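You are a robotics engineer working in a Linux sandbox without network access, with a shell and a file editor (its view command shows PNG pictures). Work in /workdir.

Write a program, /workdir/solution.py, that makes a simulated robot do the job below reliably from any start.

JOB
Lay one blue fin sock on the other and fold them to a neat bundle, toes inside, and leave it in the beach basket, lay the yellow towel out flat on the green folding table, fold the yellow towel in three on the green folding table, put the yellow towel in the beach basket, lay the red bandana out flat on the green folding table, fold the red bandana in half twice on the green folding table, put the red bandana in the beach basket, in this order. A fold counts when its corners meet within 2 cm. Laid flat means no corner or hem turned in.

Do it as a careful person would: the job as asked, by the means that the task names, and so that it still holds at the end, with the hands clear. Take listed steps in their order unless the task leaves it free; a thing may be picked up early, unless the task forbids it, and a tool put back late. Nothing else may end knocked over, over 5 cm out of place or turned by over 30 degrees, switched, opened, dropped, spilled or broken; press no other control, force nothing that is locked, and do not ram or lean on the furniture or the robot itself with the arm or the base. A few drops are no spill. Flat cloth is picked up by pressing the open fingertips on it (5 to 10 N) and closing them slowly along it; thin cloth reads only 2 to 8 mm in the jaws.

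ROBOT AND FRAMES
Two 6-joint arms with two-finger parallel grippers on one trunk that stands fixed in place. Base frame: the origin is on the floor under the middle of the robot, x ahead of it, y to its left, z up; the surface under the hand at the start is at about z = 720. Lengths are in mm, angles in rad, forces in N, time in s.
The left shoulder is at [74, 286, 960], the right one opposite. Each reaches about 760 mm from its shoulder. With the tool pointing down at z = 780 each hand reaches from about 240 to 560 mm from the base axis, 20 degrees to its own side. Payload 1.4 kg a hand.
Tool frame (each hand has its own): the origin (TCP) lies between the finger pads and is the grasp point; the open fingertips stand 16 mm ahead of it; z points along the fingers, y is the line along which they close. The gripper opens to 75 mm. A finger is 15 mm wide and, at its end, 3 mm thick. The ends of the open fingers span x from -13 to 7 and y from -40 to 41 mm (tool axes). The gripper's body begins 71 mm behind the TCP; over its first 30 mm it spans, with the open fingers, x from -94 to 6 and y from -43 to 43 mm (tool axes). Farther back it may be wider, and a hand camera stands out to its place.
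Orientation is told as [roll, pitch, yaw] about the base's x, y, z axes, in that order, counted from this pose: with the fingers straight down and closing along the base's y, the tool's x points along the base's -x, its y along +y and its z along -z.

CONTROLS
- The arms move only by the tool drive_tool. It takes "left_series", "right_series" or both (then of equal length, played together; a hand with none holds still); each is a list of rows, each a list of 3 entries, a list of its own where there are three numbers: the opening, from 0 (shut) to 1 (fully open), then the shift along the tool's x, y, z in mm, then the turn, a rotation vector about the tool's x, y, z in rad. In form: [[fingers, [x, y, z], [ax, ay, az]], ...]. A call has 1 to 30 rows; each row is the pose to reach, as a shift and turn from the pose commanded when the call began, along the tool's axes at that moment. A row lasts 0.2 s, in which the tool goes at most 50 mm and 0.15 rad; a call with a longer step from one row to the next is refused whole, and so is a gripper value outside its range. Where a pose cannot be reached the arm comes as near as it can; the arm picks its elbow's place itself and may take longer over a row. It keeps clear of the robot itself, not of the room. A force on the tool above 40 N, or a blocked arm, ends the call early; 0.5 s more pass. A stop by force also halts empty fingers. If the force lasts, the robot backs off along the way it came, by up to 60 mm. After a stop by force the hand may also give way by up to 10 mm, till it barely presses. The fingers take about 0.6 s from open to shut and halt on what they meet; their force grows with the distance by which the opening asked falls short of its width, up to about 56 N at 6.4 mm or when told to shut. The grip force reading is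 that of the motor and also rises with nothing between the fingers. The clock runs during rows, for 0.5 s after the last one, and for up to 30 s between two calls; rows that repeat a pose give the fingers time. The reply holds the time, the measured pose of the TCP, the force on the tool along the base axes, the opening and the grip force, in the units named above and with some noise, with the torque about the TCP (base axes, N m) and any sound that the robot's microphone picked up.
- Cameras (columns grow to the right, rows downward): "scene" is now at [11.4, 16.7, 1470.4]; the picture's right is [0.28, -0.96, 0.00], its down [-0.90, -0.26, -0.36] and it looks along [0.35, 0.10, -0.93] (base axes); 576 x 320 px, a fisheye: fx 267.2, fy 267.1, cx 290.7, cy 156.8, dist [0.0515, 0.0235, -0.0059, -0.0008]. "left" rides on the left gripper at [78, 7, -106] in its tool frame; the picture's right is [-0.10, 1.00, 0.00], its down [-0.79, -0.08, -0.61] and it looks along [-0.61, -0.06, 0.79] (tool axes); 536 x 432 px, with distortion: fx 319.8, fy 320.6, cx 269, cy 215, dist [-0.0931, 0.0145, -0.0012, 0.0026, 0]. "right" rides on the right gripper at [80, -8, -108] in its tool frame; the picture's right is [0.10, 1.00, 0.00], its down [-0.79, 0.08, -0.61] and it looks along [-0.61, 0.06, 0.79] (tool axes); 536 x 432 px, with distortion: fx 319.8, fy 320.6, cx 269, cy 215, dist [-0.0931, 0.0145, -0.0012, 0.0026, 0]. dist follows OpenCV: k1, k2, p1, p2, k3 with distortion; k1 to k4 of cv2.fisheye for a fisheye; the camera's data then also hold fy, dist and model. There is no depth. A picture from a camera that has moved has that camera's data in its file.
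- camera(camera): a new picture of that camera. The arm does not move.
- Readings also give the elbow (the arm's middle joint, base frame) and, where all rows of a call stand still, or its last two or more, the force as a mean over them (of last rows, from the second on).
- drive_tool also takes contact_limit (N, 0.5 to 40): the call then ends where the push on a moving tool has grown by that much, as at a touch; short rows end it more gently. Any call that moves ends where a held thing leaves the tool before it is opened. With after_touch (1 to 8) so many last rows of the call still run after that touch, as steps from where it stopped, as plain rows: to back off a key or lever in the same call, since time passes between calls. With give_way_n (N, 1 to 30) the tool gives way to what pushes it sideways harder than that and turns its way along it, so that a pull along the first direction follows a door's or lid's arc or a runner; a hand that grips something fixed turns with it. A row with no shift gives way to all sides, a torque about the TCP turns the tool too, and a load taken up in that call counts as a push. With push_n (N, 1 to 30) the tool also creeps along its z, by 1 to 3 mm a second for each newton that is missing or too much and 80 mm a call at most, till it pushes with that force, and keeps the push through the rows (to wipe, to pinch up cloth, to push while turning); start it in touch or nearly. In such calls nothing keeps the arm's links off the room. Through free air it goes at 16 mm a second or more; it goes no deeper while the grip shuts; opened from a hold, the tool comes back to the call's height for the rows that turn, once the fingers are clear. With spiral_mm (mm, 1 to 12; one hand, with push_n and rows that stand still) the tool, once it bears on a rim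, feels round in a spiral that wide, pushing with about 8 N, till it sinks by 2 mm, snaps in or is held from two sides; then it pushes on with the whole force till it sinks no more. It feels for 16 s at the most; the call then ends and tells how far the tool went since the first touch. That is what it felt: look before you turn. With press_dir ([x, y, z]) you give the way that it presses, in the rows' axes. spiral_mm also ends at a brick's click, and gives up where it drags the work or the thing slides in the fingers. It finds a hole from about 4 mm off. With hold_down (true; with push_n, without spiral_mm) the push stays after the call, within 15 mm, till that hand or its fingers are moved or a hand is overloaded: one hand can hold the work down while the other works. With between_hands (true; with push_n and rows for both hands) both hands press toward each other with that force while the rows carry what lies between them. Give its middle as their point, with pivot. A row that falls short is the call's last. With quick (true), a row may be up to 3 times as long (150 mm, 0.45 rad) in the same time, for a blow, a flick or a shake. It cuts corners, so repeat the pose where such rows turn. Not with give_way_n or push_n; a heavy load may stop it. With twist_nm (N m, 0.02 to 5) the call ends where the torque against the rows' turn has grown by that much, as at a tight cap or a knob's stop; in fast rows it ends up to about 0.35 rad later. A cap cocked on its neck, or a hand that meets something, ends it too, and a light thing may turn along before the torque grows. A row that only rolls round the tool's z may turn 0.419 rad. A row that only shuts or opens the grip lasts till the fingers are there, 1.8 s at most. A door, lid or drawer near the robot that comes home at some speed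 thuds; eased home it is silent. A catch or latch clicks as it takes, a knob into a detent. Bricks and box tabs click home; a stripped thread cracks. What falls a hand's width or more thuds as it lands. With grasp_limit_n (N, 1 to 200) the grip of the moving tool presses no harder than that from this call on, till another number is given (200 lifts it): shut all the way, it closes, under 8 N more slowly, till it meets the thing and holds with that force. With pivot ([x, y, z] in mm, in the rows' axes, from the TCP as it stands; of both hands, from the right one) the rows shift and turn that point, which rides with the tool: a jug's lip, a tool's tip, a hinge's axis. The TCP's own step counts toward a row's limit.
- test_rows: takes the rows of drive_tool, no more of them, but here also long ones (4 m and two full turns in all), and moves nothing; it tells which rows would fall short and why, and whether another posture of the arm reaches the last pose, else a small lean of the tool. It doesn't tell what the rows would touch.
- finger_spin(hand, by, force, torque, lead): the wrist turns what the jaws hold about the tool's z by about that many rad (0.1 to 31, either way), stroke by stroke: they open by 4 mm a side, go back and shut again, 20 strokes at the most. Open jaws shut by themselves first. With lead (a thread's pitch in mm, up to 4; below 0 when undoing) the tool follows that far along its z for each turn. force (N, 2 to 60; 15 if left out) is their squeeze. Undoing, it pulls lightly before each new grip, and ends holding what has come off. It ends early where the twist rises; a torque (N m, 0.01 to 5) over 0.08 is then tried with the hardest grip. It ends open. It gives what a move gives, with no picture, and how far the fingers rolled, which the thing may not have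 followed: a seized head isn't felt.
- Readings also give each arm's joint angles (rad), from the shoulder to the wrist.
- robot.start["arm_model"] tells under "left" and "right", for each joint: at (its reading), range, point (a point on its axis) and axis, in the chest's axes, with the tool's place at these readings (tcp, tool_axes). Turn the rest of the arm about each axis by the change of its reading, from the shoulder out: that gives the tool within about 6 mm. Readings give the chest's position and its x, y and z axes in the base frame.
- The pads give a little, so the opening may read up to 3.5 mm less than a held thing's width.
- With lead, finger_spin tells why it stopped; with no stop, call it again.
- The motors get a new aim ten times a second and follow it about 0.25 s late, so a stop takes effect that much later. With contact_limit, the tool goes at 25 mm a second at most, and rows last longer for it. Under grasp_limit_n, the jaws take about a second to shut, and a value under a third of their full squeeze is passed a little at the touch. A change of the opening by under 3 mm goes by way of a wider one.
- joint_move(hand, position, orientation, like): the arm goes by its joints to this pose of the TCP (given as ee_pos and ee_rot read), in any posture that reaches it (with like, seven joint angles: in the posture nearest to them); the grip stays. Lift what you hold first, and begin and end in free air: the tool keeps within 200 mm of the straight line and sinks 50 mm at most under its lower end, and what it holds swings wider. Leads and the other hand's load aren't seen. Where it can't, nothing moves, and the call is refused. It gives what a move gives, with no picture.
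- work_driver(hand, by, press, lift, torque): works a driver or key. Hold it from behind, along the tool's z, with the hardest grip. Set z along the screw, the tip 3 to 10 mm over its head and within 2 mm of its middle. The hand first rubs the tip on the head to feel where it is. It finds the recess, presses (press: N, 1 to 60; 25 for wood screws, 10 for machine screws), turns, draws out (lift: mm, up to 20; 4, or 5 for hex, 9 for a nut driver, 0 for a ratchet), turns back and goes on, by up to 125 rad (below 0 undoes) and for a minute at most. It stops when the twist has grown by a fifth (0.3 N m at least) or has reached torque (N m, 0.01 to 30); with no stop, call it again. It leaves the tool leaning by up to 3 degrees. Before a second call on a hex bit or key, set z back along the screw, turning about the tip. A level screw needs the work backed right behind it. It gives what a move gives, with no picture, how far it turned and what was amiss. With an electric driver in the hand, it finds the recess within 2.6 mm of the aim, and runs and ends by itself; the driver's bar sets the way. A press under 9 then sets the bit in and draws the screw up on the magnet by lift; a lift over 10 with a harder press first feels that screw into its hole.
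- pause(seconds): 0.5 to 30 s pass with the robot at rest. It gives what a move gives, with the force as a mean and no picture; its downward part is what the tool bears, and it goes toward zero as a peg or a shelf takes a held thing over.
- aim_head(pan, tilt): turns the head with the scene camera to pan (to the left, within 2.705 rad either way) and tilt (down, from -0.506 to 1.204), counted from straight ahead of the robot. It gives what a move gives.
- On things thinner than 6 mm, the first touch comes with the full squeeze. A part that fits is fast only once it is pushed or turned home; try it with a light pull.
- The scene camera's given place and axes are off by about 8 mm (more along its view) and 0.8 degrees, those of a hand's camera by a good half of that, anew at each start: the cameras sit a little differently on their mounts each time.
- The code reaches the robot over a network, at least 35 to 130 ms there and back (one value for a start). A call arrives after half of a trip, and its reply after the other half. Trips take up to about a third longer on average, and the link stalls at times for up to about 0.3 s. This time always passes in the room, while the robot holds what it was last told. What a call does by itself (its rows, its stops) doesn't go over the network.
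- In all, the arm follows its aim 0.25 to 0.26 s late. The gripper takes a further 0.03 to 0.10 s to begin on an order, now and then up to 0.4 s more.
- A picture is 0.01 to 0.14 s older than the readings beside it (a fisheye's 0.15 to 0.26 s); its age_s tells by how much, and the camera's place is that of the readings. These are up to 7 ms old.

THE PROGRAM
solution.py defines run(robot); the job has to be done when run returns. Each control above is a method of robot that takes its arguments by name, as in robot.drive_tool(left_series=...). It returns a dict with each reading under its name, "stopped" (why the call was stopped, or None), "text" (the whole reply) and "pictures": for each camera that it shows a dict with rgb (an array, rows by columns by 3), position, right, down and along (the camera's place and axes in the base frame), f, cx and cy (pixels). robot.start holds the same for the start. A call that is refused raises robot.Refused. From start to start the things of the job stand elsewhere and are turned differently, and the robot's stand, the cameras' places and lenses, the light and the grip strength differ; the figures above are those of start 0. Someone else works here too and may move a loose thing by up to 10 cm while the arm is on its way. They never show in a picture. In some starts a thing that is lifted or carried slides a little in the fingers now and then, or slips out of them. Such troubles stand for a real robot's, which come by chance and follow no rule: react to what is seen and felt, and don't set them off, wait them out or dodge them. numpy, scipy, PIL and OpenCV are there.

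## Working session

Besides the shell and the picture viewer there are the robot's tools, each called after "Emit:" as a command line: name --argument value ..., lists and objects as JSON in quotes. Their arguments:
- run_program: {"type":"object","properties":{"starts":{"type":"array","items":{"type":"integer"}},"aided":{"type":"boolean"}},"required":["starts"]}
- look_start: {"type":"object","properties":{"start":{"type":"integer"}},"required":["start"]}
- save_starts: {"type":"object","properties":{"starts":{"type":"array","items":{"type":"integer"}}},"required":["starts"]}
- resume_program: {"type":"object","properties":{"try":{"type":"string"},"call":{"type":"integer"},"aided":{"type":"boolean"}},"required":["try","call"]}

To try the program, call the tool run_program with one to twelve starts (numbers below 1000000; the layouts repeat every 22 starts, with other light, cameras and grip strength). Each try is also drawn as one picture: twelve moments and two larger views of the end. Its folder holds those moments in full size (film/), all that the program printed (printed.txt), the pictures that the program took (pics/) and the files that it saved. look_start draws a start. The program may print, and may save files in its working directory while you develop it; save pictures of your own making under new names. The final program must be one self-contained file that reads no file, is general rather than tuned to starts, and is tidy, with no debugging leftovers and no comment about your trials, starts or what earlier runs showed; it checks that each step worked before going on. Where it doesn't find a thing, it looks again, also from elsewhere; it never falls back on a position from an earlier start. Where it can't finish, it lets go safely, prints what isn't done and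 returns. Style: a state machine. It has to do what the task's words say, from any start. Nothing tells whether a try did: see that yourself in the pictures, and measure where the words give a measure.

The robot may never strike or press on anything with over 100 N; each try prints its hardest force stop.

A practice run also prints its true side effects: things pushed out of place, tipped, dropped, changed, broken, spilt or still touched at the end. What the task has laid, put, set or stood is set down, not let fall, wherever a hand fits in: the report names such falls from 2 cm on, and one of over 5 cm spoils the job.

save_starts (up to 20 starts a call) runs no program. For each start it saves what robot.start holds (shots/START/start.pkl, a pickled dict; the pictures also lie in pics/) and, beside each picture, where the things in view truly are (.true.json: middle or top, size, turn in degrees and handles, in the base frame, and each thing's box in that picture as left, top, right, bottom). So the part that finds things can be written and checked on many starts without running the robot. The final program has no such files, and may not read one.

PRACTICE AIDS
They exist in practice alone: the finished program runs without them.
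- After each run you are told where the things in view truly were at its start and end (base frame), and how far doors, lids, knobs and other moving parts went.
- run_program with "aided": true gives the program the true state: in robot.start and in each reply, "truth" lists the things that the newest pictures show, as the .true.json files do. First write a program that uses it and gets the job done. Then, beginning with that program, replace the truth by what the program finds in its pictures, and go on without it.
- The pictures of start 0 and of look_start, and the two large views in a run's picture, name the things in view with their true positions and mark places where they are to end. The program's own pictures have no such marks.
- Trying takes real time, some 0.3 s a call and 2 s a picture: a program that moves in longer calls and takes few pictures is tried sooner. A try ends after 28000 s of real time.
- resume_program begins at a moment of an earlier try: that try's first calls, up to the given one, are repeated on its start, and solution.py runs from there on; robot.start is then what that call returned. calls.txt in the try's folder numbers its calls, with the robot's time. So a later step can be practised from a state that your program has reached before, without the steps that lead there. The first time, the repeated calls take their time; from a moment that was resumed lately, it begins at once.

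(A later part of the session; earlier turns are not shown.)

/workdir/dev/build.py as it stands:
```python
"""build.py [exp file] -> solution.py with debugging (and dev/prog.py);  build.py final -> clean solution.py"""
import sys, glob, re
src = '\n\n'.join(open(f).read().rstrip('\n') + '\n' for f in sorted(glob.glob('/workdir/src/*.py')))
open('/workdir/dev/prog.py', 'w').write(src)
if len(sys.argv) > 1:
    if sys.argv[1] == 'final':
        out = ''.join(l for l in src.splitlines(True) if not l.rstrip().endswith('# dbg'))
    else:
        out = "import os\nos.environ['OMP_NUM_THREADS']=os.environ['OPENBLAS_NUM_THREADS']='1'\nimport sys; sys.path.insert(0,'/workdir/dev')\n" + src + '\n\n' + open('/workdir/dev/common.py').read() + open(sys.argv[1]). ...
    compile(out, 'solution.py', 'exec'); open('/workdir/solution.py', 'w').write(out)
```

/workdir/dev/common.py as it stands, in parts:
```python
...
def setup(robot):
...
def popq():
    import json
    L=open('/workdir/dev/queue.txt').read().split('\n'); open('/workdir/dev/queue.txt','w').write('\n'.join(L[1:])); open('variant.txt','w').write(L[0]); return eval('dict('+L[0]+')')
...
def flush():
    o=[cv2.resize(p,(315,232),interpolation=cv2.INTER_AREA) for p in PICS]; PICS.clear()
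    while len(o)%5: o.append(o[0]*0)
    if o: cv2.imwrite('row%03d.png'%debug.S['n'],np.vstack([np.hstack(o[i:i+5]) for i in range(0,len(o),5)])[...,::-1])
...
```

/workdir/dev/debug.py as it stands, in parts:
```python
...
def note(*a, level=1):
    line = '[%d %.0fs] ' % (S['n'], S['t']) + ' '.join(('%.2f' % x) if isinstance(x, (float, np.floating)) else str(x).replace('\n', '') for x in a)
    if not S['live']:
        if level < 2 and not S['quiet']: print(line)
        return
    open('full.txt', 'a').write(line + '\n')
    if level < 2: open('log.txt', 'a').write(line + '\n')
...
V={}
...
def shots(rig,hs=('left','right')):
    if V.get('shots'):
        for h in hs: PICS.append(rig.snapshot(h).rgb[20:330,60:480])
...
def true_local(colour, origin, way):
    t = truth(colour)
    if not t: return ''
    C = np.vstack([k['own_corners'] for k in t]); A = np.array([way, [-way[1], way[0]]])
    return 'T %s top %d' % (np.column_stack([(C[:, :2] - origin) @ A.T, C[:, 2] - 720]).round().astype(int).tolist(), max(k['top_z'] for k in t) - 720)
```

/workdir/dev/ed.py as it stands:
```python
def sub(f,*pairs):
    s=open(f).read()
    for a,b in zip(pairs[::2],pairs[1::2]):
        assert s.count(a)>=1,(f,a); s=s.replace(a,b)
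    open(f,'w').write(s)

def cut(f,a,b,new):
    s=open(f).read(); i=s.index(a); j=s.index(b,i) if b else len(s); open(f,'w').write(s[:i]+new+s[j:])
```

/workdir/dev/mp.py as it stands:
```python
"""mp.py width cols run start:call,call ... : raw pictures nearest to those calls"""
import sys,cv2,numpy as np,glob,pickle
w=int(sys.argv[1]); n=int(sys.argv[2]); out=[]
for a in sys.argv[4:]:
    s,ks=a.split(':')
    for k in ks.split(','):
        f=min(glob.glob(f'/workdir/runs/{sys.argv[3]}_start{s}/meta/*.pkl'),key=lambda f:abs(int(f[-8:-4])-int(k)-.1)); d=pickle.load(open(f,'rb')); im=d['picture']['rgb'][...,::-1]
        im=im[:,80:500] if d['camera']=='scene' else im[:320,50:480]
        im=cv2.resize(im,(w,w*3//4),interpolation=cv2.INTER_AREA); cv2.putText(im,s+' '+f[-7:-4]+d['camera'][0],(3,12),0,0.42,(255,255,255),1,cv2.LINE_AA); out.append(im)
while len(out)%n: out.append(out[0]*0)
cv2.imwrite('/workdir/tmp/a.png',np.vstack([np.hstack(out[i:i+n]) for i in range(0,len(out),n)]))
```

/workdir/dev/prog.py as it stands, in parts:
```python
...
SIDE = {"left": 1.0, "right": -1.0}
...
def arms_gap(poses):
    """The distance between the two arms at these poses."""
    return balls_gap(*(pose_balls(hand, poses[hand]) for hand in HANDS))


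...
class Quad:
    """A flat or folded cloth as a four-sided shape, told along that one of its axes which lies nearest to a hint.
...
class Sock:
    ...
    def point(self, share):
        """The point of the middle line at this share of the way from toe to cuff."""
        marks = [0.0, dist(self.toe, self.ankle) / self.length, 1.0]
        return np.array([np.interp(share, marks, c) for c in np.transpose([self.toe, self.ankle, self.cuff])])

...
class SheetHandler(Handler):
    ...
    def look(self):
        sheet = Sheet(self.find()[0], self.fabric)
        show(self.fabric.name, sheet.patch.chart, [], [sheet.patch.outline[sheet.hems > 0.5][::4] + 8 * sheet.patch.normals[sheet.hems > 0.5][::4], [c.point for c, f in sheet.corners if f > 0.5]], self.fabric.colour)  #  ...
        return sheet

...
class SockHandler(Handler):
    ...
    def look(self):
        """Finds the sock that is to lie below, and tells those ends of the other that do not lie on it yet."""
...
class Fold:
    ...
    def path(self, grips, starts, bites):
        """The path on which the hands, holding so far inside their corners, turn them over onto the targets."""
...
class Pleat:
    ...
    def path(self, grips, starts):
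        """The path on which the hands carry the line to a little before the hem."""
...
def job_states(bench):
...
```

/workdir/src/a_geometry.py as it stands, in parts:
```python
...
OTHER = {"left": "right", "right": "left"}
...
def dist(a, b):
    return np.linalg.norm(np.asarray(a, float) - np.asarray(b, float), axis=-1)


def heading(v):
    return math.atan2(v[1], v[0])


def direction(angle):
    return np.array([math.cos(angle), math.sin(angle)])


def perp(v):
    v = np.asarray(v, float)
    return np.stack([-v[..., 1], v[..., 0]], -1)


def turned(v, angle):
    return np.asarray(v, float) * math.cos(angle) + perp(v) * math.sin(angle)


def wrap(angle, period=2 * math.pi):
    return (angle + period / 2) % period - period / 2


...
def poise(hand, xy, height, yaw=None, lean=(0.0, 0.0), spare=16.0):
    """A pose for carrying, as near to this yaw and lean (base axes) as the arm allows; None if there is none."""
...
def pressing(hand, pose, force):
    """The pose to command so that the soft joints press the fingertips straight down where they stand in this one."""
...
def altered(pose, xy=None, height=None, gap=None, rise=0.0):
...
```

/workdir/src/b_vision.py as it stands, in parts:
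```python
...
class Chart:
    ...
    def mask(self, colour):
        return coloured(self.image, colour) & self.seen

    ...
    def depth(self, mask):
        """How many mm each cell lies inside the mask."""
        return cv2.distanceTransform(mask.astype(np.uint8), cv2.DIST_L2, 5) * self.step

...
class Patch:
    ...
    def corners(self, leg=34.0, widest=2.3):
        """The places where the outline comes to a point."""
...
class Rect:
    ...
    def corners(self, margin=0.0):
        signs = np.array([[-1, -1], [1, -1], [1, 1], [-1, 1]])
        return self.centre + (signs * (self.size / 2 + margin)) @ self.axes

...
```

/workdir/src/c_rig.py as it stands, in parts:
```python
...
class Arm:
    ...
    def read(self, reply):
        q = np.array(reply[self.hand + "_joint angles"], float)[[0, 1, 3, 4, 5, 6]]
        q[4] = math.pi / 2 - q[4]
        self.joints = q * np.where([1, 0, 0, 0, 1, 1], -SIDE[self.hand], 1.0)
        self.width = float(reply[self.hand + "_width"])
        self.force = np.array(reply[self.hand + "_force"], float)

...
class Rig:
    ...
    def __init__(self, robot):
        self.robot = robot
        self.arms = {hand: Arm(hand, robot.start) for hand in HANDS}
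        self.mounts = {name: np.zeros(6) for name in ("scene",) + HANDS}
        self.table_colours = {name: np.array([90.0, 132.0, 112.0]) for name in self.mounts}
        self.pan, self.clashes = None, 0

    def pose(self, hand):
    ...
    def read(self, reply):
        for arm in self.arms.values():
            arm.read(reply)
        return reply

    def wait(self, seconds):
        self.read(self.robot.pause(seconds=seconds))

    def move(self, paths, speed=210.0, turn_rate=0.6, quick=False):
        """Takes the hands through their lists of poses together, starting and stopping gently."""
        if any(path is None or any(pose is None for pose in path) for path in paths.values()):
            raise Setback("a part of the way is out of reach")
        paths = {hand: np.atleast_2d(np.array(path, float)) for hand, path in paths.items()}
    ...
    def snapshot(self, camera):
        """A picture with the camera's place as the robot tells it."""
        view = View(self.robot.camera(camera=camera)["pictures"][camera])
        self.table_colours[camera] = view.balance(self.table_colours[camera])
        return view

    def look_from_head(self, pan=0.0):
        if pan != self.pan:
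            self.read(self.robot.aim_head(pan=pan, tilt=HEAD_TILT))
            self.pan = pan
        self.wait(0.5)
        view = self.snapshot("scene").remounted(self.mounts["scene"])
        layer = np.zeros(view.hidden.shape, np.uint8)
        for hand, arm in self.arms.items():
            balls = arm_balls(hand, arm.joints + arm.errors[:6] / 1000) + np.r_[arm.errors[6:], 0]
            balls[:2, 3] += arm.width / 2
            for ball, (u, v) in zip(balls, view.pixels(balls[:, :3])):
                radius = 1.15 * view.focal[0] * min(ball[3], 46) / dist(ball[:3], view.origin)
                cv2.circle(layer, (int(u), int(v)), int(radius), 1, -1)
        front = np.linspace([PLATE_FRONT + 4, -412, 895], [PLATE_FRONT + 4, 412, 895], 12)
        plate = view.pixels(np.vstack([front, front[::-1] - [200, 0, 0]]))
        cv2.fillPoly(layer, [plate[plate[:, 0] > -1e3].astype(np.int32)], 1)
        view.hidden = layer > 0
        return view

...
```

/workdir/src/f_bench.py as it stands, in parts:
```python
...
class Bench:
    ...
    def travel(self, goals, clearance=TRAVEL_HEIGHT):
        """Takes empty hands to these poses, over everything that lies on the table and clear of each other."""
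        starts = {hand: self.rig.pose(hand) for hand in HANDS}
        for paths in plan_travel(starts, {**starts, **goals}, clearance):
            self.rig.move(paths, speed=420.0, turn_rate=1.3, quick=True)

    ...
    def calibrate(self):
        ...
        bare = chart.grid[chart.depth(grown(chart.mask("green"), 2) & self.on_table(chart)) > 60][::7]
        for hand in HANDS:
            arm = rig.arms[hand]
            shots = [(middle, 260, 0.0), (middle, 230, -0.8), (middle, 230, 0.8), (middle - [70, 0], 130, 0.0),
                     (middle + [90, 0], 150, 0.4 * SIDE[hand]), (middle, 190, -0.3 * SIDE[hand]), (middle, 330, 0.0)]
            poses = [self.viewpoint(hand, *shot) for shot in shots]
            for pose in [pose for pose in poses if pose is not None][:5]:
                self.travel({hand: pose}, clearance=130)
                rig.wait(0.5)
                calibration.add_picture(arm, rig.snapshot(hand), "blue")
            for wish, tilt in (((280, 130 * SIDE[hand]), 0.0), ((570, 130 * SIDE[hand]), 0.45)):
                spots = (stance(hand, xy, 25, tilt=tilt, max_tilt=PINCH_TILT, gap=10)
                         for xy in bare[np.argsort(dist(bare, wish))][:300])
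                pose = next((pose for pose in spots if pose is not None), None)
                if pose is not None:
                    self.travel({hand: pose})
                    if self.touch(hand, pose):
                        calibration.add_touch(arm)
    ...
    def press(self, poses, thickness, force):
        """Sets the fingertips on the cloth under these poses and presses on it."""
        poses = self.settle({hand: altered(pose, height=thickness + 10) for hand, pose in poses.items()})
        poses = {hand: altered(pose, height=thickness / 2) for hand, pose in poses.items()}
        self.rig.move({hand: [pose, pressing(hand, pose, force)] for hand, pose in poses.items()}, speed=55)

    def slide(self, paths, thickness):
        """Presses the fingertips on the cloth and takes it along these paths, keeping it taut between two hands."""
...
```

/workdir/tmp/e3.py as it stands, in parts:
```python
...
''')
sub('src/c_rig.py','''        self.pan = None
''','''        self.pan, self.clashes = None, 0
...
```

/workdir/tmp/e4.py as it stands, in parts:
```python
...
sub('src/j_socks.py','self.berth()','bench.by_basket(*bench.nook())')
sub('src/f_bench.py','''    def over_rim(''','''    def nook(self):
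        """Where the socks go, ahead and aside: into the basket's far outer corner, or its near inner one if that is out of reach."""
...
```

View /workdir/tmp/a.png

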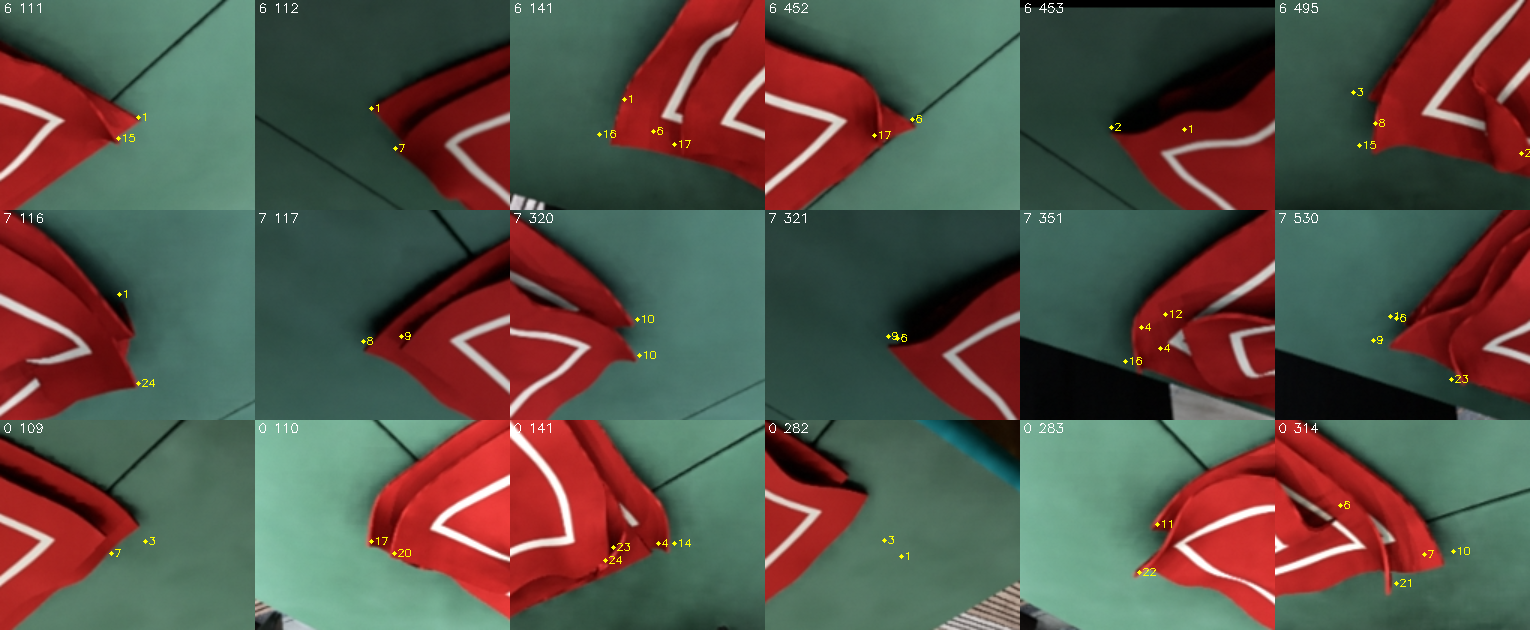

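```bash
cd /workdir && cp -r src tmp/src_bak5 && python3 - <<'E'
import sys; sys.path.insert(0,'dev')
from ed import *
sub('src/c_rig.py','''        self.pan, self.clashes = None, 0
''','''        self.pan, self.clashes, self.at_rest = None, 0, False
''','''            arm.read(reply)
        return reply

    def wait(self, seconds):
        self.read(self.robot.pause(seconds=seconds))
''','''            arm.read(reply)
        self.at_rest = False
        return reply

    def rest(self):
        """Lets the robot come to rest, since a picture taken straight after a move still shows it on its way."""
        if not self.at_rest:
            self.read(self.robot.pause(seconds=0.5))
            self.at_rest = True
''','''as the robot tells it."""
''','''as the robot tells it."""
        self.rest()
''','''            self.pan = pan
        self.wait(0.5)
''','''            self.pan = pan
''')
sub('src/f_bench.py','''                rig.wait(0.5)
''','')
sub('src/b_vision.py','return cv2.distanceTransform(mask.astype(np.uint8), cv2.DIST_L2, 5) * self.step','return np.minimum(cv2.distanceTransform(mask.astype(np.uint8), cv2.DIST_L2, 5), max(mask.shape)) * self.step')
E
grep -n "wait(" src/*.py; sed -n '/^def altered/,/^def outward/p;/^def stance/,$p' src/a_geometry.py; grep -nE "^[A-Z_]+ =" src/a_geometry.py | cut -c1-120
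cat > dev/exp30.py <<'E'
def experiment(robot):
    V.update(popq()); b=setup(robot); sp=job_states(b)[10].act.__self__; rig=b.rig
    s=sp.look(); sp.slide(s.patch,np.array([440,0]),0.0)
    def rep(tag):
        s=sp.look(); C=corners('red'); q=Quad(s.patch,direction(0)); c=min(q.corners,key=lambda c:dist(c.point,C[0,:2]))
        note(tag,true_local('red',c.point,c.sides[0]),'spread',dist(C[:,None,:2],C[:,:2]).max(),q.sides.round()); return s,c
    s,c=rep('start')
    for ang,off,force,gap in V['T']:
        h='left' if c.point[1]>s.patch.centre[1] else 'right'; o=OTHER[h]; way=turned(-c.inward,ang); P=c.point+off*perp(way)
        yaw=wrap(heading(perp(way)),math.pi)
        A=altered(poise(h,P-75*way,3,yaw),gap=gap); B=altered(poise(h,P+12*way,3,yaw),gap=gap)
        H=altered(poise(o,s.patch.centre+45*c.inward,3,0.0),gap=40)
        b.travel({h:altered(A,height=60),o:altered(H,height=60)}); shots(rig,[h]); b.press({o:H},4,6)
        pr=(lambda p:pressing(h,p,force)) if force else (lambda p:p)
        rig.move({h:[A,pr(A),pr(B),altered(B,height=40),altered(A,height=60)]},speed=60); shots(rig,[h]); rig.move({o:altered(H,height=60)})
        s,c=rep(f'iron {ang} {off} {force} {gap}')
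    flush()
E
echo "T=[(0,0,0,2),(0,0,3,2),(0.78,-12,3,2),(-0.78,12,3,2)]" > dev/queue.txt; python3 dev/build.py dev/exp30.py
```

```text
def stance(hand, xy, height, yaw=None, tilt=0.0, gap=0.0, max_tilt=2.1, min_tilt=-0.4, spare=16.0):
    """The pose at this height over the table that leans most nearly by tilt; None if there is none."""
    yaw = outward(hand, xy) if yaw is None else yaw
    leans = tilt + 0.1 * np.array(sorted(range(-12, 22), key=abs))
    for lean in leans[(leans <= max(max_tilt, tilt)) & (leans >= min(min_tilt, tilt))]:
        pose = np.array([xy[0], xy[1], TABLE_Z + height, yaw, lean, 0.0, gap])
        if within_reach(hand, pose, spare):
            return pose
    return None


def leaned(hand, pose, lean):
    """The pose with the fingers leaning further away from the arm's base."""
    pose = np.array(pose, float)
    pose[TILT:GAP] += lean * direction(outward(hand, pose) - pose[YAW])
    return pose


LEANS = 0.08 * np.array(sorted(range(-6, 28), key=abs))


def poise(hand, xy, height, yaw=None, lean=(0.0, 0.0), spare=16.0):
    """A pose for carrying, as near to this yaw and lean (base axes) as the arm allows; None if there is none."""
    bearing = outward(hand, xy)
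    twist = 0.0 if yaw is None else np.clip(yaw - bearing, -MAX_TWIST, MAX_TWIST)
    for yaw in bearing + np.linspace(twist, 0.0, 1 + int(abs(twist) / 0.2)):
        pose = np.array([xy[0], xy[1], TABLE_Z + height, yaw, *turned(lean, -yaw), 0.0])
        for more in LEANS:
            if within_reach(hand, leaned(hand, pose, more), spare):
                return leaned(hand, pose, more)
    return None


def pressing(hand, pose, force):
    """The pose to command so that the soft joints press the fingertips straight down where they stand in this one."""
    def tip_frame(q):
        chain, axes = arm_frames(hand, q)
        return chain[4] + axes @ TCP_TO_TIP, axes

    q = solve_arm(hand, pose)[0]
    levers = np.array([tip_frame(q + 1e-4 * step)[0][2] - tip_frame(q)[0][2] for step in np.eye(6)]) / 1e-4
    tip, axes = tip_frame(q - force * levers / JOINT_STIFFNESS)
    yaw, tilt, roll = tool_angles(axes)
    return np.array([*tip, pose[YAW] + wrap(yaw - pose[YAW]), tilt, roll, pose[GAP]])


def lean_of(pose):
    return turned(pose[TILT:GAP], pose[YAW])


def altered(pose, xy=None, height=None, gap=None, rise=0.0):
def altered(pose, xy=None, height=None, gap=None, rise=0.0):
    pose = np.array(pose, float)
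    pose = np.array(pose, float)
    if xy is not None:
    if xy is not None:
        pose[:2] = xy
        pose[:2] = xy
    if height is not None:
    if height is not None:
        pose[Z] = TABLE_Z + height
        pose[Z] = TABLE_Z + height
    if gap is not None:
    if gap is not None:
        pose[GAP] = gap
        pose[GAP] = gap
    pose[Z] += rise
    pose[Z] += rise
    return pose
    return pose
13:TABLE_Z = 720.0
14:SHOULDER_Z = 960.0
15:JAW = 75.0
16:HANDS = ("left", "right")
17:SIDE = {"left": 1.0, "right": -1.0}
18:OTHER = {"left": "right", "right": "left"}
19:ARM_BASE = {hand: np.array([60.0, 300.0 * SIDE[hand]]) for hand in HANDS}
21:WRIST_TO_TCP = np.array([44.1, 0.0, 166.4])
22:TCP_TO_TIP = np.array([4.0, 0.0, 16.0])
23:FINGERS_DOWN = np.diag([-1.0, 1.0, -1.0])
24:UP = np.array([0.0, 0.0, 1.0])
25:PLATE_FRONT = 152.0
26:MAX_TWIST = 1.85
27:JOINT_STIFFNESS = np.array([68e3, 68e3, 68e3, 16e3, 16e3, 16e3])
141:TOOL_BALLS = np.array([[-8, 0, -20, 14], [-25, 0, -50, 28], [-82, 36, -88, 32], [-82, -36, -88, 32], [-20, 38, -80, 
143:PLATE_MARGINS = np.array([8, 8, 8, 8, 8, 8, 8, 18, 0, 0])
210:LEANS = 0.08 * np.array(sorted(range(-6, 28), key=abs))
```

Emit:
resume_program --try "070_start0" --call 144 --aided true

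```text
start 0: the program ran to its end; ended at 232 s after 6 calls; force stops 0; side effects: none; picture: runs/074_start0/film.png
truly, at the start (base frame, mm): beach basket top [550.0, 400.0, 724.0], turned 90.0 degrees; blue fin sock middle [570.0, -76.0, 723.0], its own corners (two of the hem, then the upper outer ends) [[721.0, -184.0, 726.0], [607.0, -1.0, 722.0], [384.0, -17.0, 723.0], [394.0, -92.0, 726.0]], the middle of its top edge [591.0, -97.0, 722.0], 100% lying open; blue fin sock middle [575.0, 100.0, 723.0], its own corners (two of the hem, then the upper outer ends) [[696.0, -41.0, 726.0], [630.0, 165.0, 722.0], [409.0, 203.0, 723.0], [401.0, 128.0, 726.0]], the middle of its top edge [591.0, 75.0, 722.0], 100% lying open; yellow towel middle [609.0, -442.0, 743.0], its own corners [[661.0, -484.0, 723.0], [571.0, -565.0, 723.0], [510.0, -502.0, 732.0], [709.0, -313.0, 764.0]], 27% lying open; green folding table top [450.0, -10.0, 720.0], turned 90.0 degrees; red bandana middle [309.0, -422.0, 751.0], its own corners [[268.0, -409.0, 721.0], [403.0, -319.0, 722.0], [260.0, -430.0, 799.0], [216.0, -546.0, 721.0]], 15% lying open
truly, at the end (base frame, mm): beach basket top [550.0, 400.0, 724.0], turned 90.0 degrees; blue fin sock middle [675.0, 463.0, 736.0], its own corners (two of the hem, then the upper outer ends) [[717.0, 454.0, 725.0], [668.0, 482.0, 734.0], [636.0, 435.0, 726.0], [691.0, 432.0, 727.0]], the middle of its top edge [731.0, 458.0, 741.0], 36% lying open; blue fin sock middle [678.0, 486.0, 765.0], its own corners (two of the hem, then the upper outer ends) [[717.0, 464.0, 740.0], [689.0, 498.0, 764.0], [641.0, 484.0, 733.0], [674.0, 455.0, 757.0]], the middle of its top edge [693.0, 458.0, 796.0], 24% lying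 open; yellow towel middle [609.0, -442.0, 743.0], its own corners [[661.0, -484.0, 723.0], [571.0, -565.0, 723.0], [510.0, -502.0, 732.0], [709.0, -313.0, 764.0]], 27% lying open; green folding table top [450.0, -10.0, 720.0], turned 90.0 degrees; red bandana middle [327.0, 7.0, 725.0], its own corners [[217.0, -73.0, 724.0], [223.0, -85.0, 734.0], [243.0, -73.0, 743.0], [240.0, -67.0, 744.0]], 26% lying open; middle sliding door middle [81.0, 688.0, 1032.0], slid to 950.0 (shut 0.0, open 950.0); beach basket middle [550.0, 400.0, 740.0], turned 90.0 degrees; inner sliding door middle [86.0, 728.0, 1032.0], slid to 1900.0 (shut 0.0, open 1900.0)
truly, parts that move: middle sliding door slides from 0 (shut) to 950 (open) mm: 950 at the start, 950 to 950 on the way, 950 at the end; inner sliding door slides from 0 (shut) to 1900 (open) mm: 1900 at the start, 1900 to 1900 on the way, 1900 at the end; jaw of the second pink peg turns from 0 (shut) to 17 (open) degrees: -0 at the start, -0 to -0 on the way, -0 at the end
```

```bash
cd /workdir; cat runs/074_start0/log.txt | W=200 dev/lg; cp runs/074_start0/row*.png tmp/a.png
```

```text
[2 229s] anchor left True [0.39 -0.06 0.45]
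[3 230s] anchor right True [1.05 0.27 -0.72]
[6 232s] Traceback most recent call last: | File "solution.py" line 2667 in run | try: experimentrobot | | File "solution.py" line 2703 in experiment | s=sp.look; sp.slides.patchnp.[4400]0.0 | | File 
[6 232s] real 477.26cp: cannot stat 'runs/074_start0/row*.png': No such file or directory
```

View /workdir/tmp/a.png

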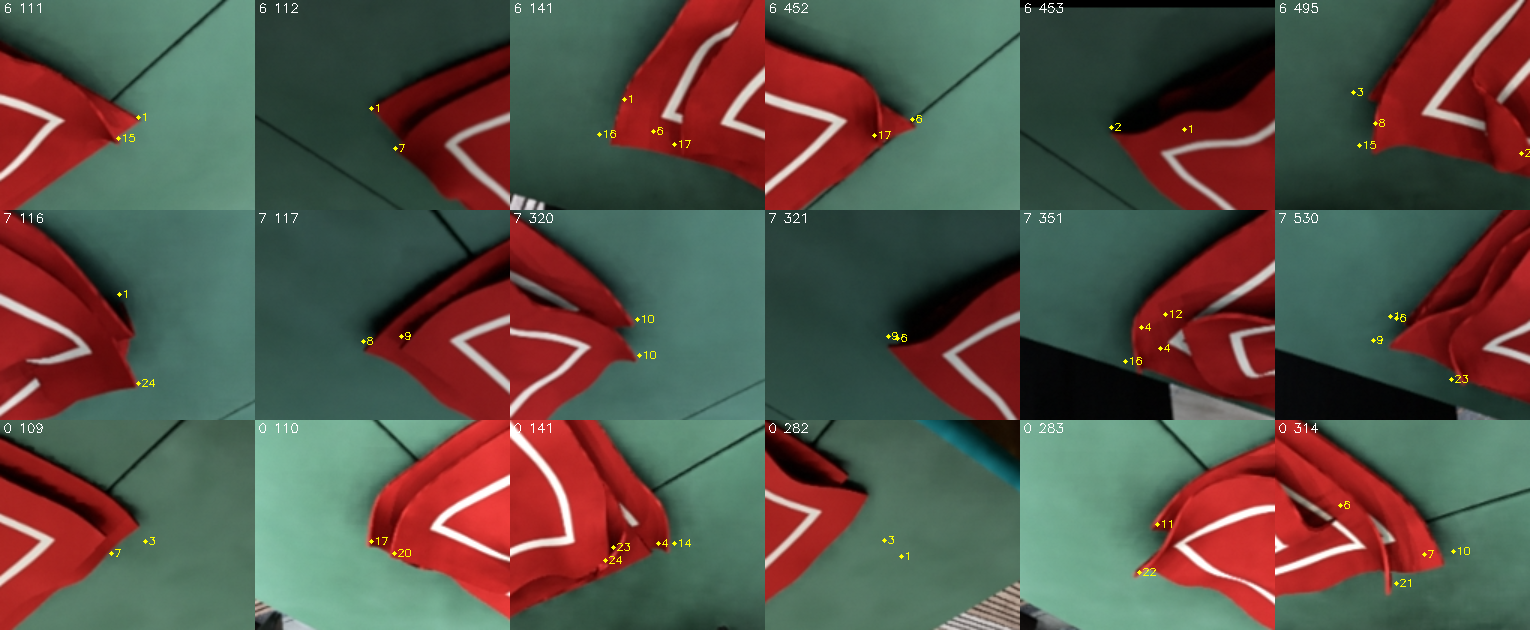

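```bash
cd /workdir && grep -o "Setback: .*\|[A-Za-z]*Error.*" runs/074_start0/log.txt; python3 - <<'E'
import sys; sys.path.insert(0,'dev')
from ed import *
sub('dev/exp30.py',"sp.slide(s.patch,np.array([440,0]),0.0)","b.slide({'left':[altered(poise('left',s.patch.centre+[d,0],3,0.0),gap=70) for d in(55,165)]},6)",
"H=altered(poise(o,s.patch.centre+45*c.inward,3,0.0),gap=40)","H=max((altered(poise(o,s.patch.centre+60*c.inward,3,y,[0,-SIDE[o]*l]),gap=40) for y in np.arange(-1.5,1.6,.3) for l in (0,0.3,0.5)),key=lambda p:min(40,arms_gap({o:p,h:A}))); note('gap',arms_gap({o:H,h:A}))")
E
echo "T=[(0,0,0,2),(0,0,3,2),(0.78,-12,3,2),(-0.78,12,3,2)]" > dev/queue.txt; python3 dev/build.py dev/exp30.py
```

```text
Setback: the bandana cannot be slid from where it lies | 
```

Emit:
resume_program --try "070_start0" --call 144 --aided true

```text
start 0: the program ran to its end; ended at 323 s after 64 calls; force stops 0; side effects: none; picture: runs/075_start0/film.png
truly, at the start (base frame, mm): beach basket top [550.0, 400.0, 724.0], turned 90.0 degrees; blue fin sock middle [570.0, -76.0, 723.0], its own corners (two of the hem, then the upper outer ends) [[721.0, -184.0, 726.0], [607.0, -1.0, 722.0], [384.0, -17.0, 723.0], [394.0, -92.0, 726.0]], the middle of its top edge [591.0, -97.0, 722.0], 100% lying open; blue fin sock middle [575.0, 100.0, 723.0], its own corners (two of the hem, then the upper outer ends) [[696.0, -41.0, 726.0], [630.0, 165.0, 722.0], [409.0, 203.0, 723.0], [401.0, 128.0, 726.0]], the middle of its top edge [591.0, 75.0, 722.0], 100% lying open; yellow towel middle [609.0, -442.0, 743.0], its own corners [[661.0, -484.0, 723.0], [571.0, -565.0, 723.0], [510.0, -502.0, 732.0], [709.0, -313.0, 764.0]], 27% lying open; green folding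 table top [450.0, -10.0, 720.0], turned 90.0 degrees; red bandana middle [309.0, -422.0, 751.0], its own corners [[268.0, -409.0, 721.0], [403.0, -319.0, 722.0], [260.0, -430.0, 799.0], [216.0, -546.0, 721.0]], 15% lying open
truly, at the end (base frame, mm): beach basket top [550.0, 400.0, 724.0], turned 90.0 degrees; blue fin sock middle [675.0, 463.0, 736.0], its own corners (two of the hem, then the upper outer ends) [[717.0, 454.0, 725.0], [668.0, 482.0, 734.0], [636.0, 435.0, 726.0], [691.0, 432.0, 727.0]], the middle of its top edge [731.0, 458.0, 741.0], 36% lying open; blue fin sock middle [678.0, 486.0, 765.0], its own corners (two of the hem, then the upper outer ends) [[717.0, 464.0, 740.0], [689.0, 498.0, 764.0], [641.0, 484.0, 733.0], [674.0, 455.0, 757.0]], the middle of its top edge [693.0, 458.0, 796.0], 24% lying open; yellow towel middle [609.0, -442.0, 743.0], its own corners [[661.0, -484.0, 723.0], [571.0, -565.0, 723.0], [510.0, -502.0, 732.0], [709.0, -313.0, 764.0]], 27% lying open; green folding table top [450.0, -10.0, 720.0], turned 90.0 degrees; red bandana middle [416.0, 8.0, 725.0], its own corners [[303.0, -66.0, 722.0], [307.0, -81.0, 731.0], [308.0, -84.0, 738.0], [307.0, -74.0, 735.0]], 25% lying open; beach basket middle [550.0, 400.0, 740.0], turned 90.0 degrees; middle sliding door middle [81.0, 688.0, 1032.0], slid to 950.0 (shut 0.0, open 950.0); inner sliding door middle [86.0, 728.0, 1032.0], slid to 1900.0 (shut 0.0, open 1900.0)
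truly, parts that move: middle sliding door slides from 0 (shut) to 950 (open) mm: 950 at the start, 950 to 950 on the way, 950 at the end; inner sliding door slides from 0 (shut) to 1900 (open) mm: 1900 at the start, 1900 to 1900 on the way, 1900 at the end
```

```bash
cd /workdir; cat runs/075_start0/log.txt | W=200 dev/lg; cp runs/075_start0/row*.png tmp/a.png
```

```text
[2 229s] anchor left True [0.5 -0.28 0.18]
[3 230s] anchor right True [1.05 0.27 -0.72]
[14 245s] start T [[14 2 4] [2 -5 14] [16 -23 23] [22 -20 24]] top 33 spread 24.74 [211 209 209 206]
[14 245s] gap 43.81
[26 262s] iron 0 0 0 2 T [[17 5 3] [3 -2 13] [-3 -3 17] [9 -1 15]] top 30 spread 21.10 [209 207 208 207]
[26 262s] gap 43.91
[38 281s] iron 0 0 3 2 T [[17 5 3] [4 -2 12] [-4 -2 16] [10 0 14]] top 30 spread 23.02 [208 206 207 207]
[38 281s] gap 31.91
[52 304s] iron 0.78 -12 3 2 T [[18 5 3] [5 -2 12] [-1 -2 18] [12 0 16]] top 32 spread 20.62 [205 205 201 200]
[52 304s] gap 43.38
[64 323s] iron -0.78 12 3 2 T [[17 5 2] [2 -1 11] [-1 -2 18] [9 0 15]] top 32 spread 18.68 [206 205 201 198]
[64 323s] real 174.40
```

View /workdir/tmp/a.png

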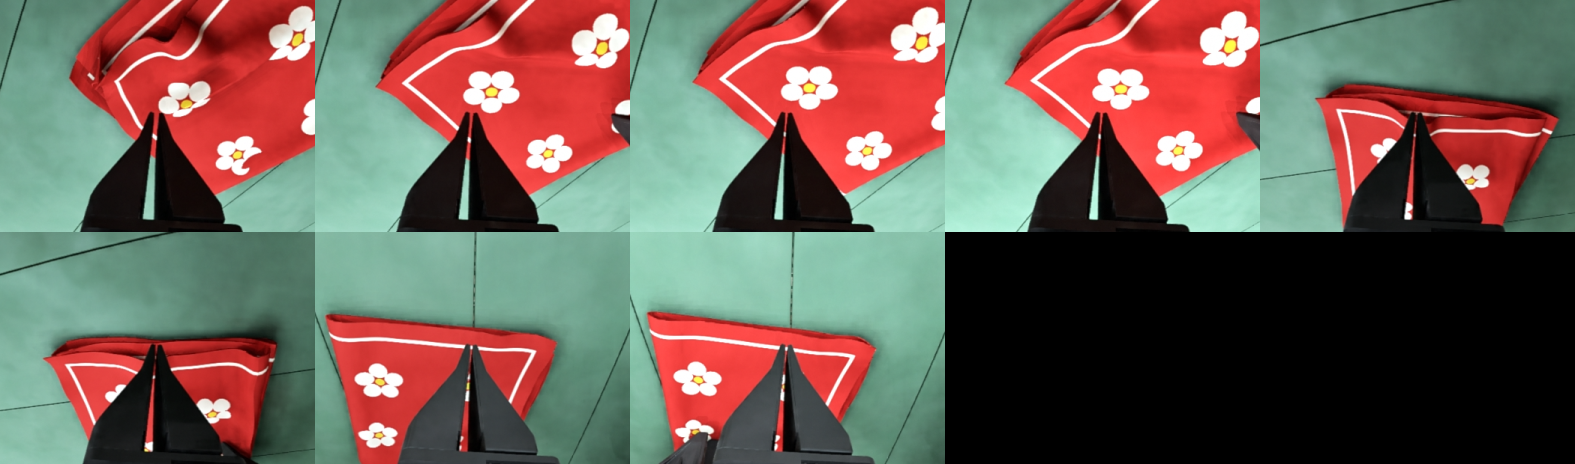

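```bash
cd /workdir && W=190 dev/ev 070 2 "^\[(9[5-9]|10[0-9]|11[0-5]|17[0-5]|32[0-9]|33[0-9]|47[0-5]|41[0-4]) .*(PINCH|TEXT|taut|SETB)"; W=190 dev/ev 070 3 "^\[(44[5-9]|45[0-9]|46[0-4]) .*PINCH"; F=full W=150 dev/ev 070 6 "^\[(8[0-4]) "; F=full W=150 dev/ev 070 2 "^\[(17[45]) "; grep -h "SETBACK" runs/070_start*/log.txt | sed -E 's/.*SETBACK //; s/row [0-9]+//' | cut -c1-90 | sort | uniq -c;  grep -h "TEXT" runs/070_start*/log.txt | sed -E 's/.*TEXT //; s/rows? [-0-9, ]+//g; s/[0-9.]+ rad.*//; s/out of reach, approached as far as the arm can//' | cut -c1-120 | sort | uniq -c
```

```text
[102] PINCH 0 0.04 [[260 167] 0.0 0.4 0.0 0.0 #0:14 [266 -169] 0.0 0.0 2.4 2.4 #1:47]
[108] PINCH 8 0.09 [[257 162] 0.0 0.4 0.1 0.1 #0:23]
[114] PINCH 18 0 [[248 157] 0.0 0.4 0.1 0.1 #0:24]
[115] SETBACK the pinch missed the bandana
[175] TEXT [left hand out of reach approached as far as the arm can: row 3 row 3: joint 4 at its end 1 is at the shoulder; short by 4.0 mm and 0.0 rad]
[175] SETBACK a move fell short: out of reach
[327] PINCH 0 0.04 [[284 172] 0.0 0.0 2.7 2.6 #3:29 [257 -185] 0.26 0.0 0.0 0.0 #0:21]
[333] PINCH 8 0.09 [[245 -175] 0.26 0.0 0.0 0.0 #0:27]
[339] PINCH 18 0 [[231 -165] 0.26 0.0 0.0 0.0 #0:29]
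[412] PINCH 8 0.09 [[248 90] -0.26 0.0 0.0 0.0 #3:30]
[414] SETBACK the left arm cannot reach [231 84 759]
[473] taut 381.42 [1.9 #3:16 2.0 #0:7] length 432 376 flip [1 1] [-1.3 1.6]
[475] TEXT [left hand out of reach approached as far as the arm can: row 3 row 3: joint 4 at its end 1 is at the shoulder; short by 4.0 mm and 0.0 rad]
[475] SETBACK a move fell short: out of reach
[451] PINCH 0 0.04 [[258 180] -0.35 0.5 2.4 2.0 #2:7 [259 -202] 0.52 0.5 0.2 0.0 #1:30]
[457] PINCH 8 0.09 [[251 -191] 0.52 0.5 0.0 0.0 #1:47]
[463] PINCH 18 0 [[237 -188] 0.52 0.5 0.0 0.0 #1:55]
[80] l [243.24 223.81 780 -1.84 0.6 0 70 ] off [1 -1 -1] F [-0.8 -0.2 0.6] w 70.50
[80] r [243.47 -160.22 780 2.18 0.6 -0 70 ] off [1 0 1] F [0.2 -0.4 -0.1] w 70.50
[81] closer left [241.76 241.33] [1.08 -1.21]
[82] closer right [238.5 -170.62] [1.01 -1.95]
[83] l [244.32 222.59 732 -1.84 0.6 0.02 45 ] off [1 -0 0] F [0.1 0.1 0.8] w 45.20
[83] r [244.47 -162.17 732 2.18 0.6 -0.04 45 ] off [0 -0 -1] F [-0.6 0.1 0.3] w 44.80
[84] STOPPED stopped in row 3 right hand: the force on the tool passed its limit at 40 N the readings are from after the stop; the commanded pose
[84] l [238.55 227.27 716.49 -1.83 0.57 -0.04 45 ] off [1 -4 7] F [0.2 0.2 0.5] w 45.20
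[84] r [239.58 -168.52 715.24 2.17 0.58 -0.01 45 ] off [3 6 6] F [1.1 -0.8 1.4] w 45.10
[84] SETBACK a move fell short: stopped in row 3 right hand: the force on the tool passed its limit at 40 N the readings are from after the stop;
[84] STATE fold the in half setback
[174] l [552 184.7 1166 -1.31 0.24 0.91 0 ] off [-1 -4 1] F [-1.9 1.1 -2.5] w 1.80
[174] r [552 -184.7 1166 1.31 0.24 -0.91 0 ] off [-2 3 -3] F [-2.3 -1.9 -2.6] w 1.80
[174] sweep [1.65 2.73 2.32 1.9 2.67 2.57 2.53]
[175] TEXT [left hand out of reach approached as far as the arm can: row 3 row 3: joint 4 at its end 1 is at the shoulder; short by 4.0 mm and 0.
[175] l [522 184.7 856 -1.31 0.06 0.22 0 ] off [-280 -8 308] F [-1.5 -0.3 2 ] w 1.80
[175] r [522 -184.7 856 1.31 0.06 -0.22 0 ] off [-280 -1 310] F [0.8 0.5 -0.2] w 1.80
[175] SETBACK a move fell short: out of reach
[175] STATE lay the out flat setback
     11 a move fell short: out of reach
      1 a move fell short: stopped in  (left hand): the held thing left the tool; the commanded po
      1 a move fell short: stopped in  (right hand): the force on the tool passed its limit at 40 
      1 a move fell short: stopped in  (right hand): the held thing left the tool; the commanded p
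      1 the left arm cannot reach [231.  84. 759.]
      3 the pinch missed the bandana
      1 the pinch missed the towel
      1 the right arm cannot reach [ 245. -205. 1162.]
      7 the towel is not where it was seen
      1 ["left hand : (: the arm would meet the robot's body; short by 10.0 mm and 
      1 ["left hand : (: the arm would meet the robot's body; short by 18.0 mm and 
      1 ["left hand : (: the arm would meet the robot's body; short by 6.0 mm and 
      1 ["left hand : (: the arm would meet the robot's body; short by 8.0 mm and 
      2 ['left hand : (: joint 4 at its end (1 is at the shoulder); short by 4.0 mm and 
      1 ['left hand : (: joint 4 at its end (1 is at the shoulder); short by 5.0 mm and 
      1 ['left hand : (: the arm would meet the other arm; short by 19.0 mm and 
      1 ['left hand : (: the arm would meet the other arm; short by 20.0 mm and 
      1 ['left hand : (: the arm would meet the other arm; short by 33.0 mm and 
      1 ['left hand : (: the arm would meet the other arm; short by 4.0 mm and 
      1 ['left hand : (: the arm would meet the other arm; short by 5.0 mm and 
      1 ['right hand : (: joint 4 at its end (1 is at the shoulder); short by 4.0 mm and 
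      1 ['right hand : (: joint 4 at its end (1 is at the shoulder); short by 5.0 mm and 
      1 ['right hand : (: the arm would meet the other arm; short by 26.0 mm and 
```

```bash
cd /workdir && for s in 1 10 12 5 3 16 2 6 7 20 0; do grep -B1 -A2 -E "TEXT.*(body|other arm)" runs/070_start$s/full.txt | grep -v "^--" | sed -E "s/TEXT.*meet the/TEXT/; s/ F .*//; s/^/$s /" | W=120 dev/lg; done; python3 dev/mp.py 260 6 070 2:97,104,110,323,329,335 3:447,453,459 2:401,408,414; sed -n '/^def within_reach/,/^def stance/p;/^def plate_gap/,/^def /p' src/a_geometry.py | head -40; sed -n 141,143p src/a_geometry.py
```

```text
1 [159 260s] l [377 19.3 780 -1.93 0 0 70 ] off [-0 0 3]
1 [160 262s] TEXT other arm; short by 26.0 mm and 0.017 rad]
1 [160 262s] r [533.51 -156.19 780 -0.59 0.1 0 70 ] off [-4 -13 64]
1 [160 262s] SETBACK a move fell short: out of reach
5 [296 485s] closer left [239.07 145.06] [-19.81 0.11]
5 [297 486s] TEXT robots body; short by 18.0 mm and 0.035 rad"]
5 [297 486s] l [229.18 122.46 735 -2.1 0.18 -0.42 68 ] off [3 2 29]
5 [297 486s] SETBACK a move fell short: out of reach
5 [439 726s] r [630.72 -3.81 780 0.78 0.61 -0.19 55 ] off [-1 -2 -5]
5 [440 727s] TEXT other arm; short by 33.0 mm and 0.0 rad]
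5 [440 727s] l [290.18 441.13 935 0.55 0 0 50 ] off [-35 -438 -149]
5 [440 727s] SETBACK a move fell short: out of reach
5 [470 777s] r [630.75 -9.42 780 0.77 0.61 -0.19 55 ] off [1 -4 -6]
5 [471 778s] TEXT other arm; short by 19.0 mm and 0.0 rad]
5 [471 778s] l [290.18 441.13 935 0.55 0 0 50 ] off [-34 -438 -134]
5 [471 778s] SETBACK a move fell short: out of reach
5 [533 876s] r [630.85 -7.75 780 0.78 0.61 -0.19 55 ] off [2 -6 -4]
5 [534 877s] TEXT other arm; short by 20.0 mm and 0.0 rad]
5 [534 877s] l [290.18 441.13 935 0.55 0 0 50 ] off [-32 -438 -141]
5 [534 877s] SETBACK a move fell short: out of reach
3 [338 576s] r [238.63 -178.54 847.76 1.59 -0.09 -0.1 0 ] off [14 -4 1]
3 [339 578s] TEXT other arm; short by 5.0 mm and 0.087 rad]
3 [339 578s] l [235.46 139.75 740 -1.57 -0.08 -0.09 0 ] off [10 3 97]
3 [339 578s] r [238.63 -178.54 740 1.59 -0.1 0.15 0 ] off [16 -3 94]
16 [359 560s] closer left [233.61 121.3 ] [-7.85 5.41]
16 [360 562s] TEXT robots body; short by 8.0 mm and 0.0 rad"]
16 [360 562s] l [231.87 108.21 735 -2.17 0.55 -0.12 58 ] off [-2 -0 9]
16 [361 563s] l [225.34 118.7 714.99 -2.15 0.51 -0.21 58 ] off [7 -12 14]
16 [365 574s] closer left [225.76 126.72] [-9.96 0.41]
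16 [366 576s] TEXT robots body; short by 6.0 mm and 0.0 rad"]
16 [366 576s] l [224.32 103.87 735 -2.17 0.54 -0.19 68 ] off [-0 -1 7]
16 [367 577s] TEXT robots body; short by 10.0 mm and 0.035 rad"]
16 [367 577s] l [218.6 113.2 715.44 -2.16 0.51 -0.26 68 ] off [7 -11 16]
16 [367 577s] pinch {left: [226 103 731] [0  1  5.7] 11}
7 [436 751s] r [251.51 -114.79 729.07 1.31 0.34 0.09 23.8 ] off [0 -2 -1]
7 [437 753s] TEXT other arm; short by 4.0 mm and 0.052 rad]
7 [437 753s] l [220.65 117.87 730.75 -1.57 0.09 -0.22 24.7 ] off [4 -2 0]
7 [437 753s] r [222.53 -107.02 730.07 1.31 0.15 0.17 23.8 ] off [1 -0 0]
def plate_gap(hand, q):
    """How far the hand and wrist keep from the plate that carries the arms."""
    balls = arm_balls(hand, q)[1:len(TOOL_BALLS) + 2]
    plate = np.clip(balls[:, :3], [-100, -410, 0], [PLATE_FRONT, 410, 895])
    return (dist(balls[:, :3], plate) - np.minimum(balls[:, 3], 46) - PLATE_MARGINS).min()


def within_reach(hand, pose, spare=12.0):
def within_reach(hand, pose, spare=12.0):
    """Whether the arm takes this pose clear of its joint stops, its own plate and the table."""
    q, left_over = solve_arm(hand, pose)
    if left_over < spare or not (abs(q[0]) < 2.3 and -1.2 < q[1] < 1.95 and q[2] < 2.92
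                                 and abs(q[3]) < 1.42 and abs(q[4]) < 1.3 and abs(q[5]) < 1.95):
        return False
    balls = arm_balls(hand, q)[2:len(TOOL_BALLS)]
    margin = 13 + np.clip((dist(pose[:2], ARM_BASE[hand]) - 480) / 3, 0, 25)
    return bool(plate_gap(hand, q) > margin and (balls[:, 2] - balls[:, 3] > TABLE_Z + 8).all())


def balls_gap(a, b):
    """The least distance between two sets of balls, or between each two of two rows of such sets."""
    a, b = a[..., :, None, :], b[..., None, :, :]
    return (dist(a[..., :3], b[..., :3]) - a[..., 3] - b[..., 3]).min((-1, -2))


def pose_balls(hand, pose):
    return arm_balls(hand, solve_arm(hand, pose)[0])


def arms_gap(poses):
    """The distance between the two arms at these poses."""
    return balls_gap(*(pose_balls(hand, poses[hand]) for hand in HANDS))


def outward(hand, xy):
    """The heading from the arm's base to a point."""
    return heading(np.asarray(xy[:2], float) - ARM_BASE[hand])


def stance(hand, xy, height, yaw=None, tilt=0.0, gap=0.0, max_tilt=2.1, min_tilt=-0.4, spare=16.0):
TOOL_BALLS = np.array([[-8, 0, -20, 14], [-25, 0, -50, 28], [-82, 36, -88, 32], [-82, -36, -88, 32], [-20, 38, -80, 29],
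                       [-20, -38, -80, 29], [-44, 0, -130, 34], [25, 0, -115, 14], [85, 0, -112, 26]], float)
PLATE_MARGINS = np.array([8, 8, 8, 8, 8, 8, 8, 18, 0, 0])
```

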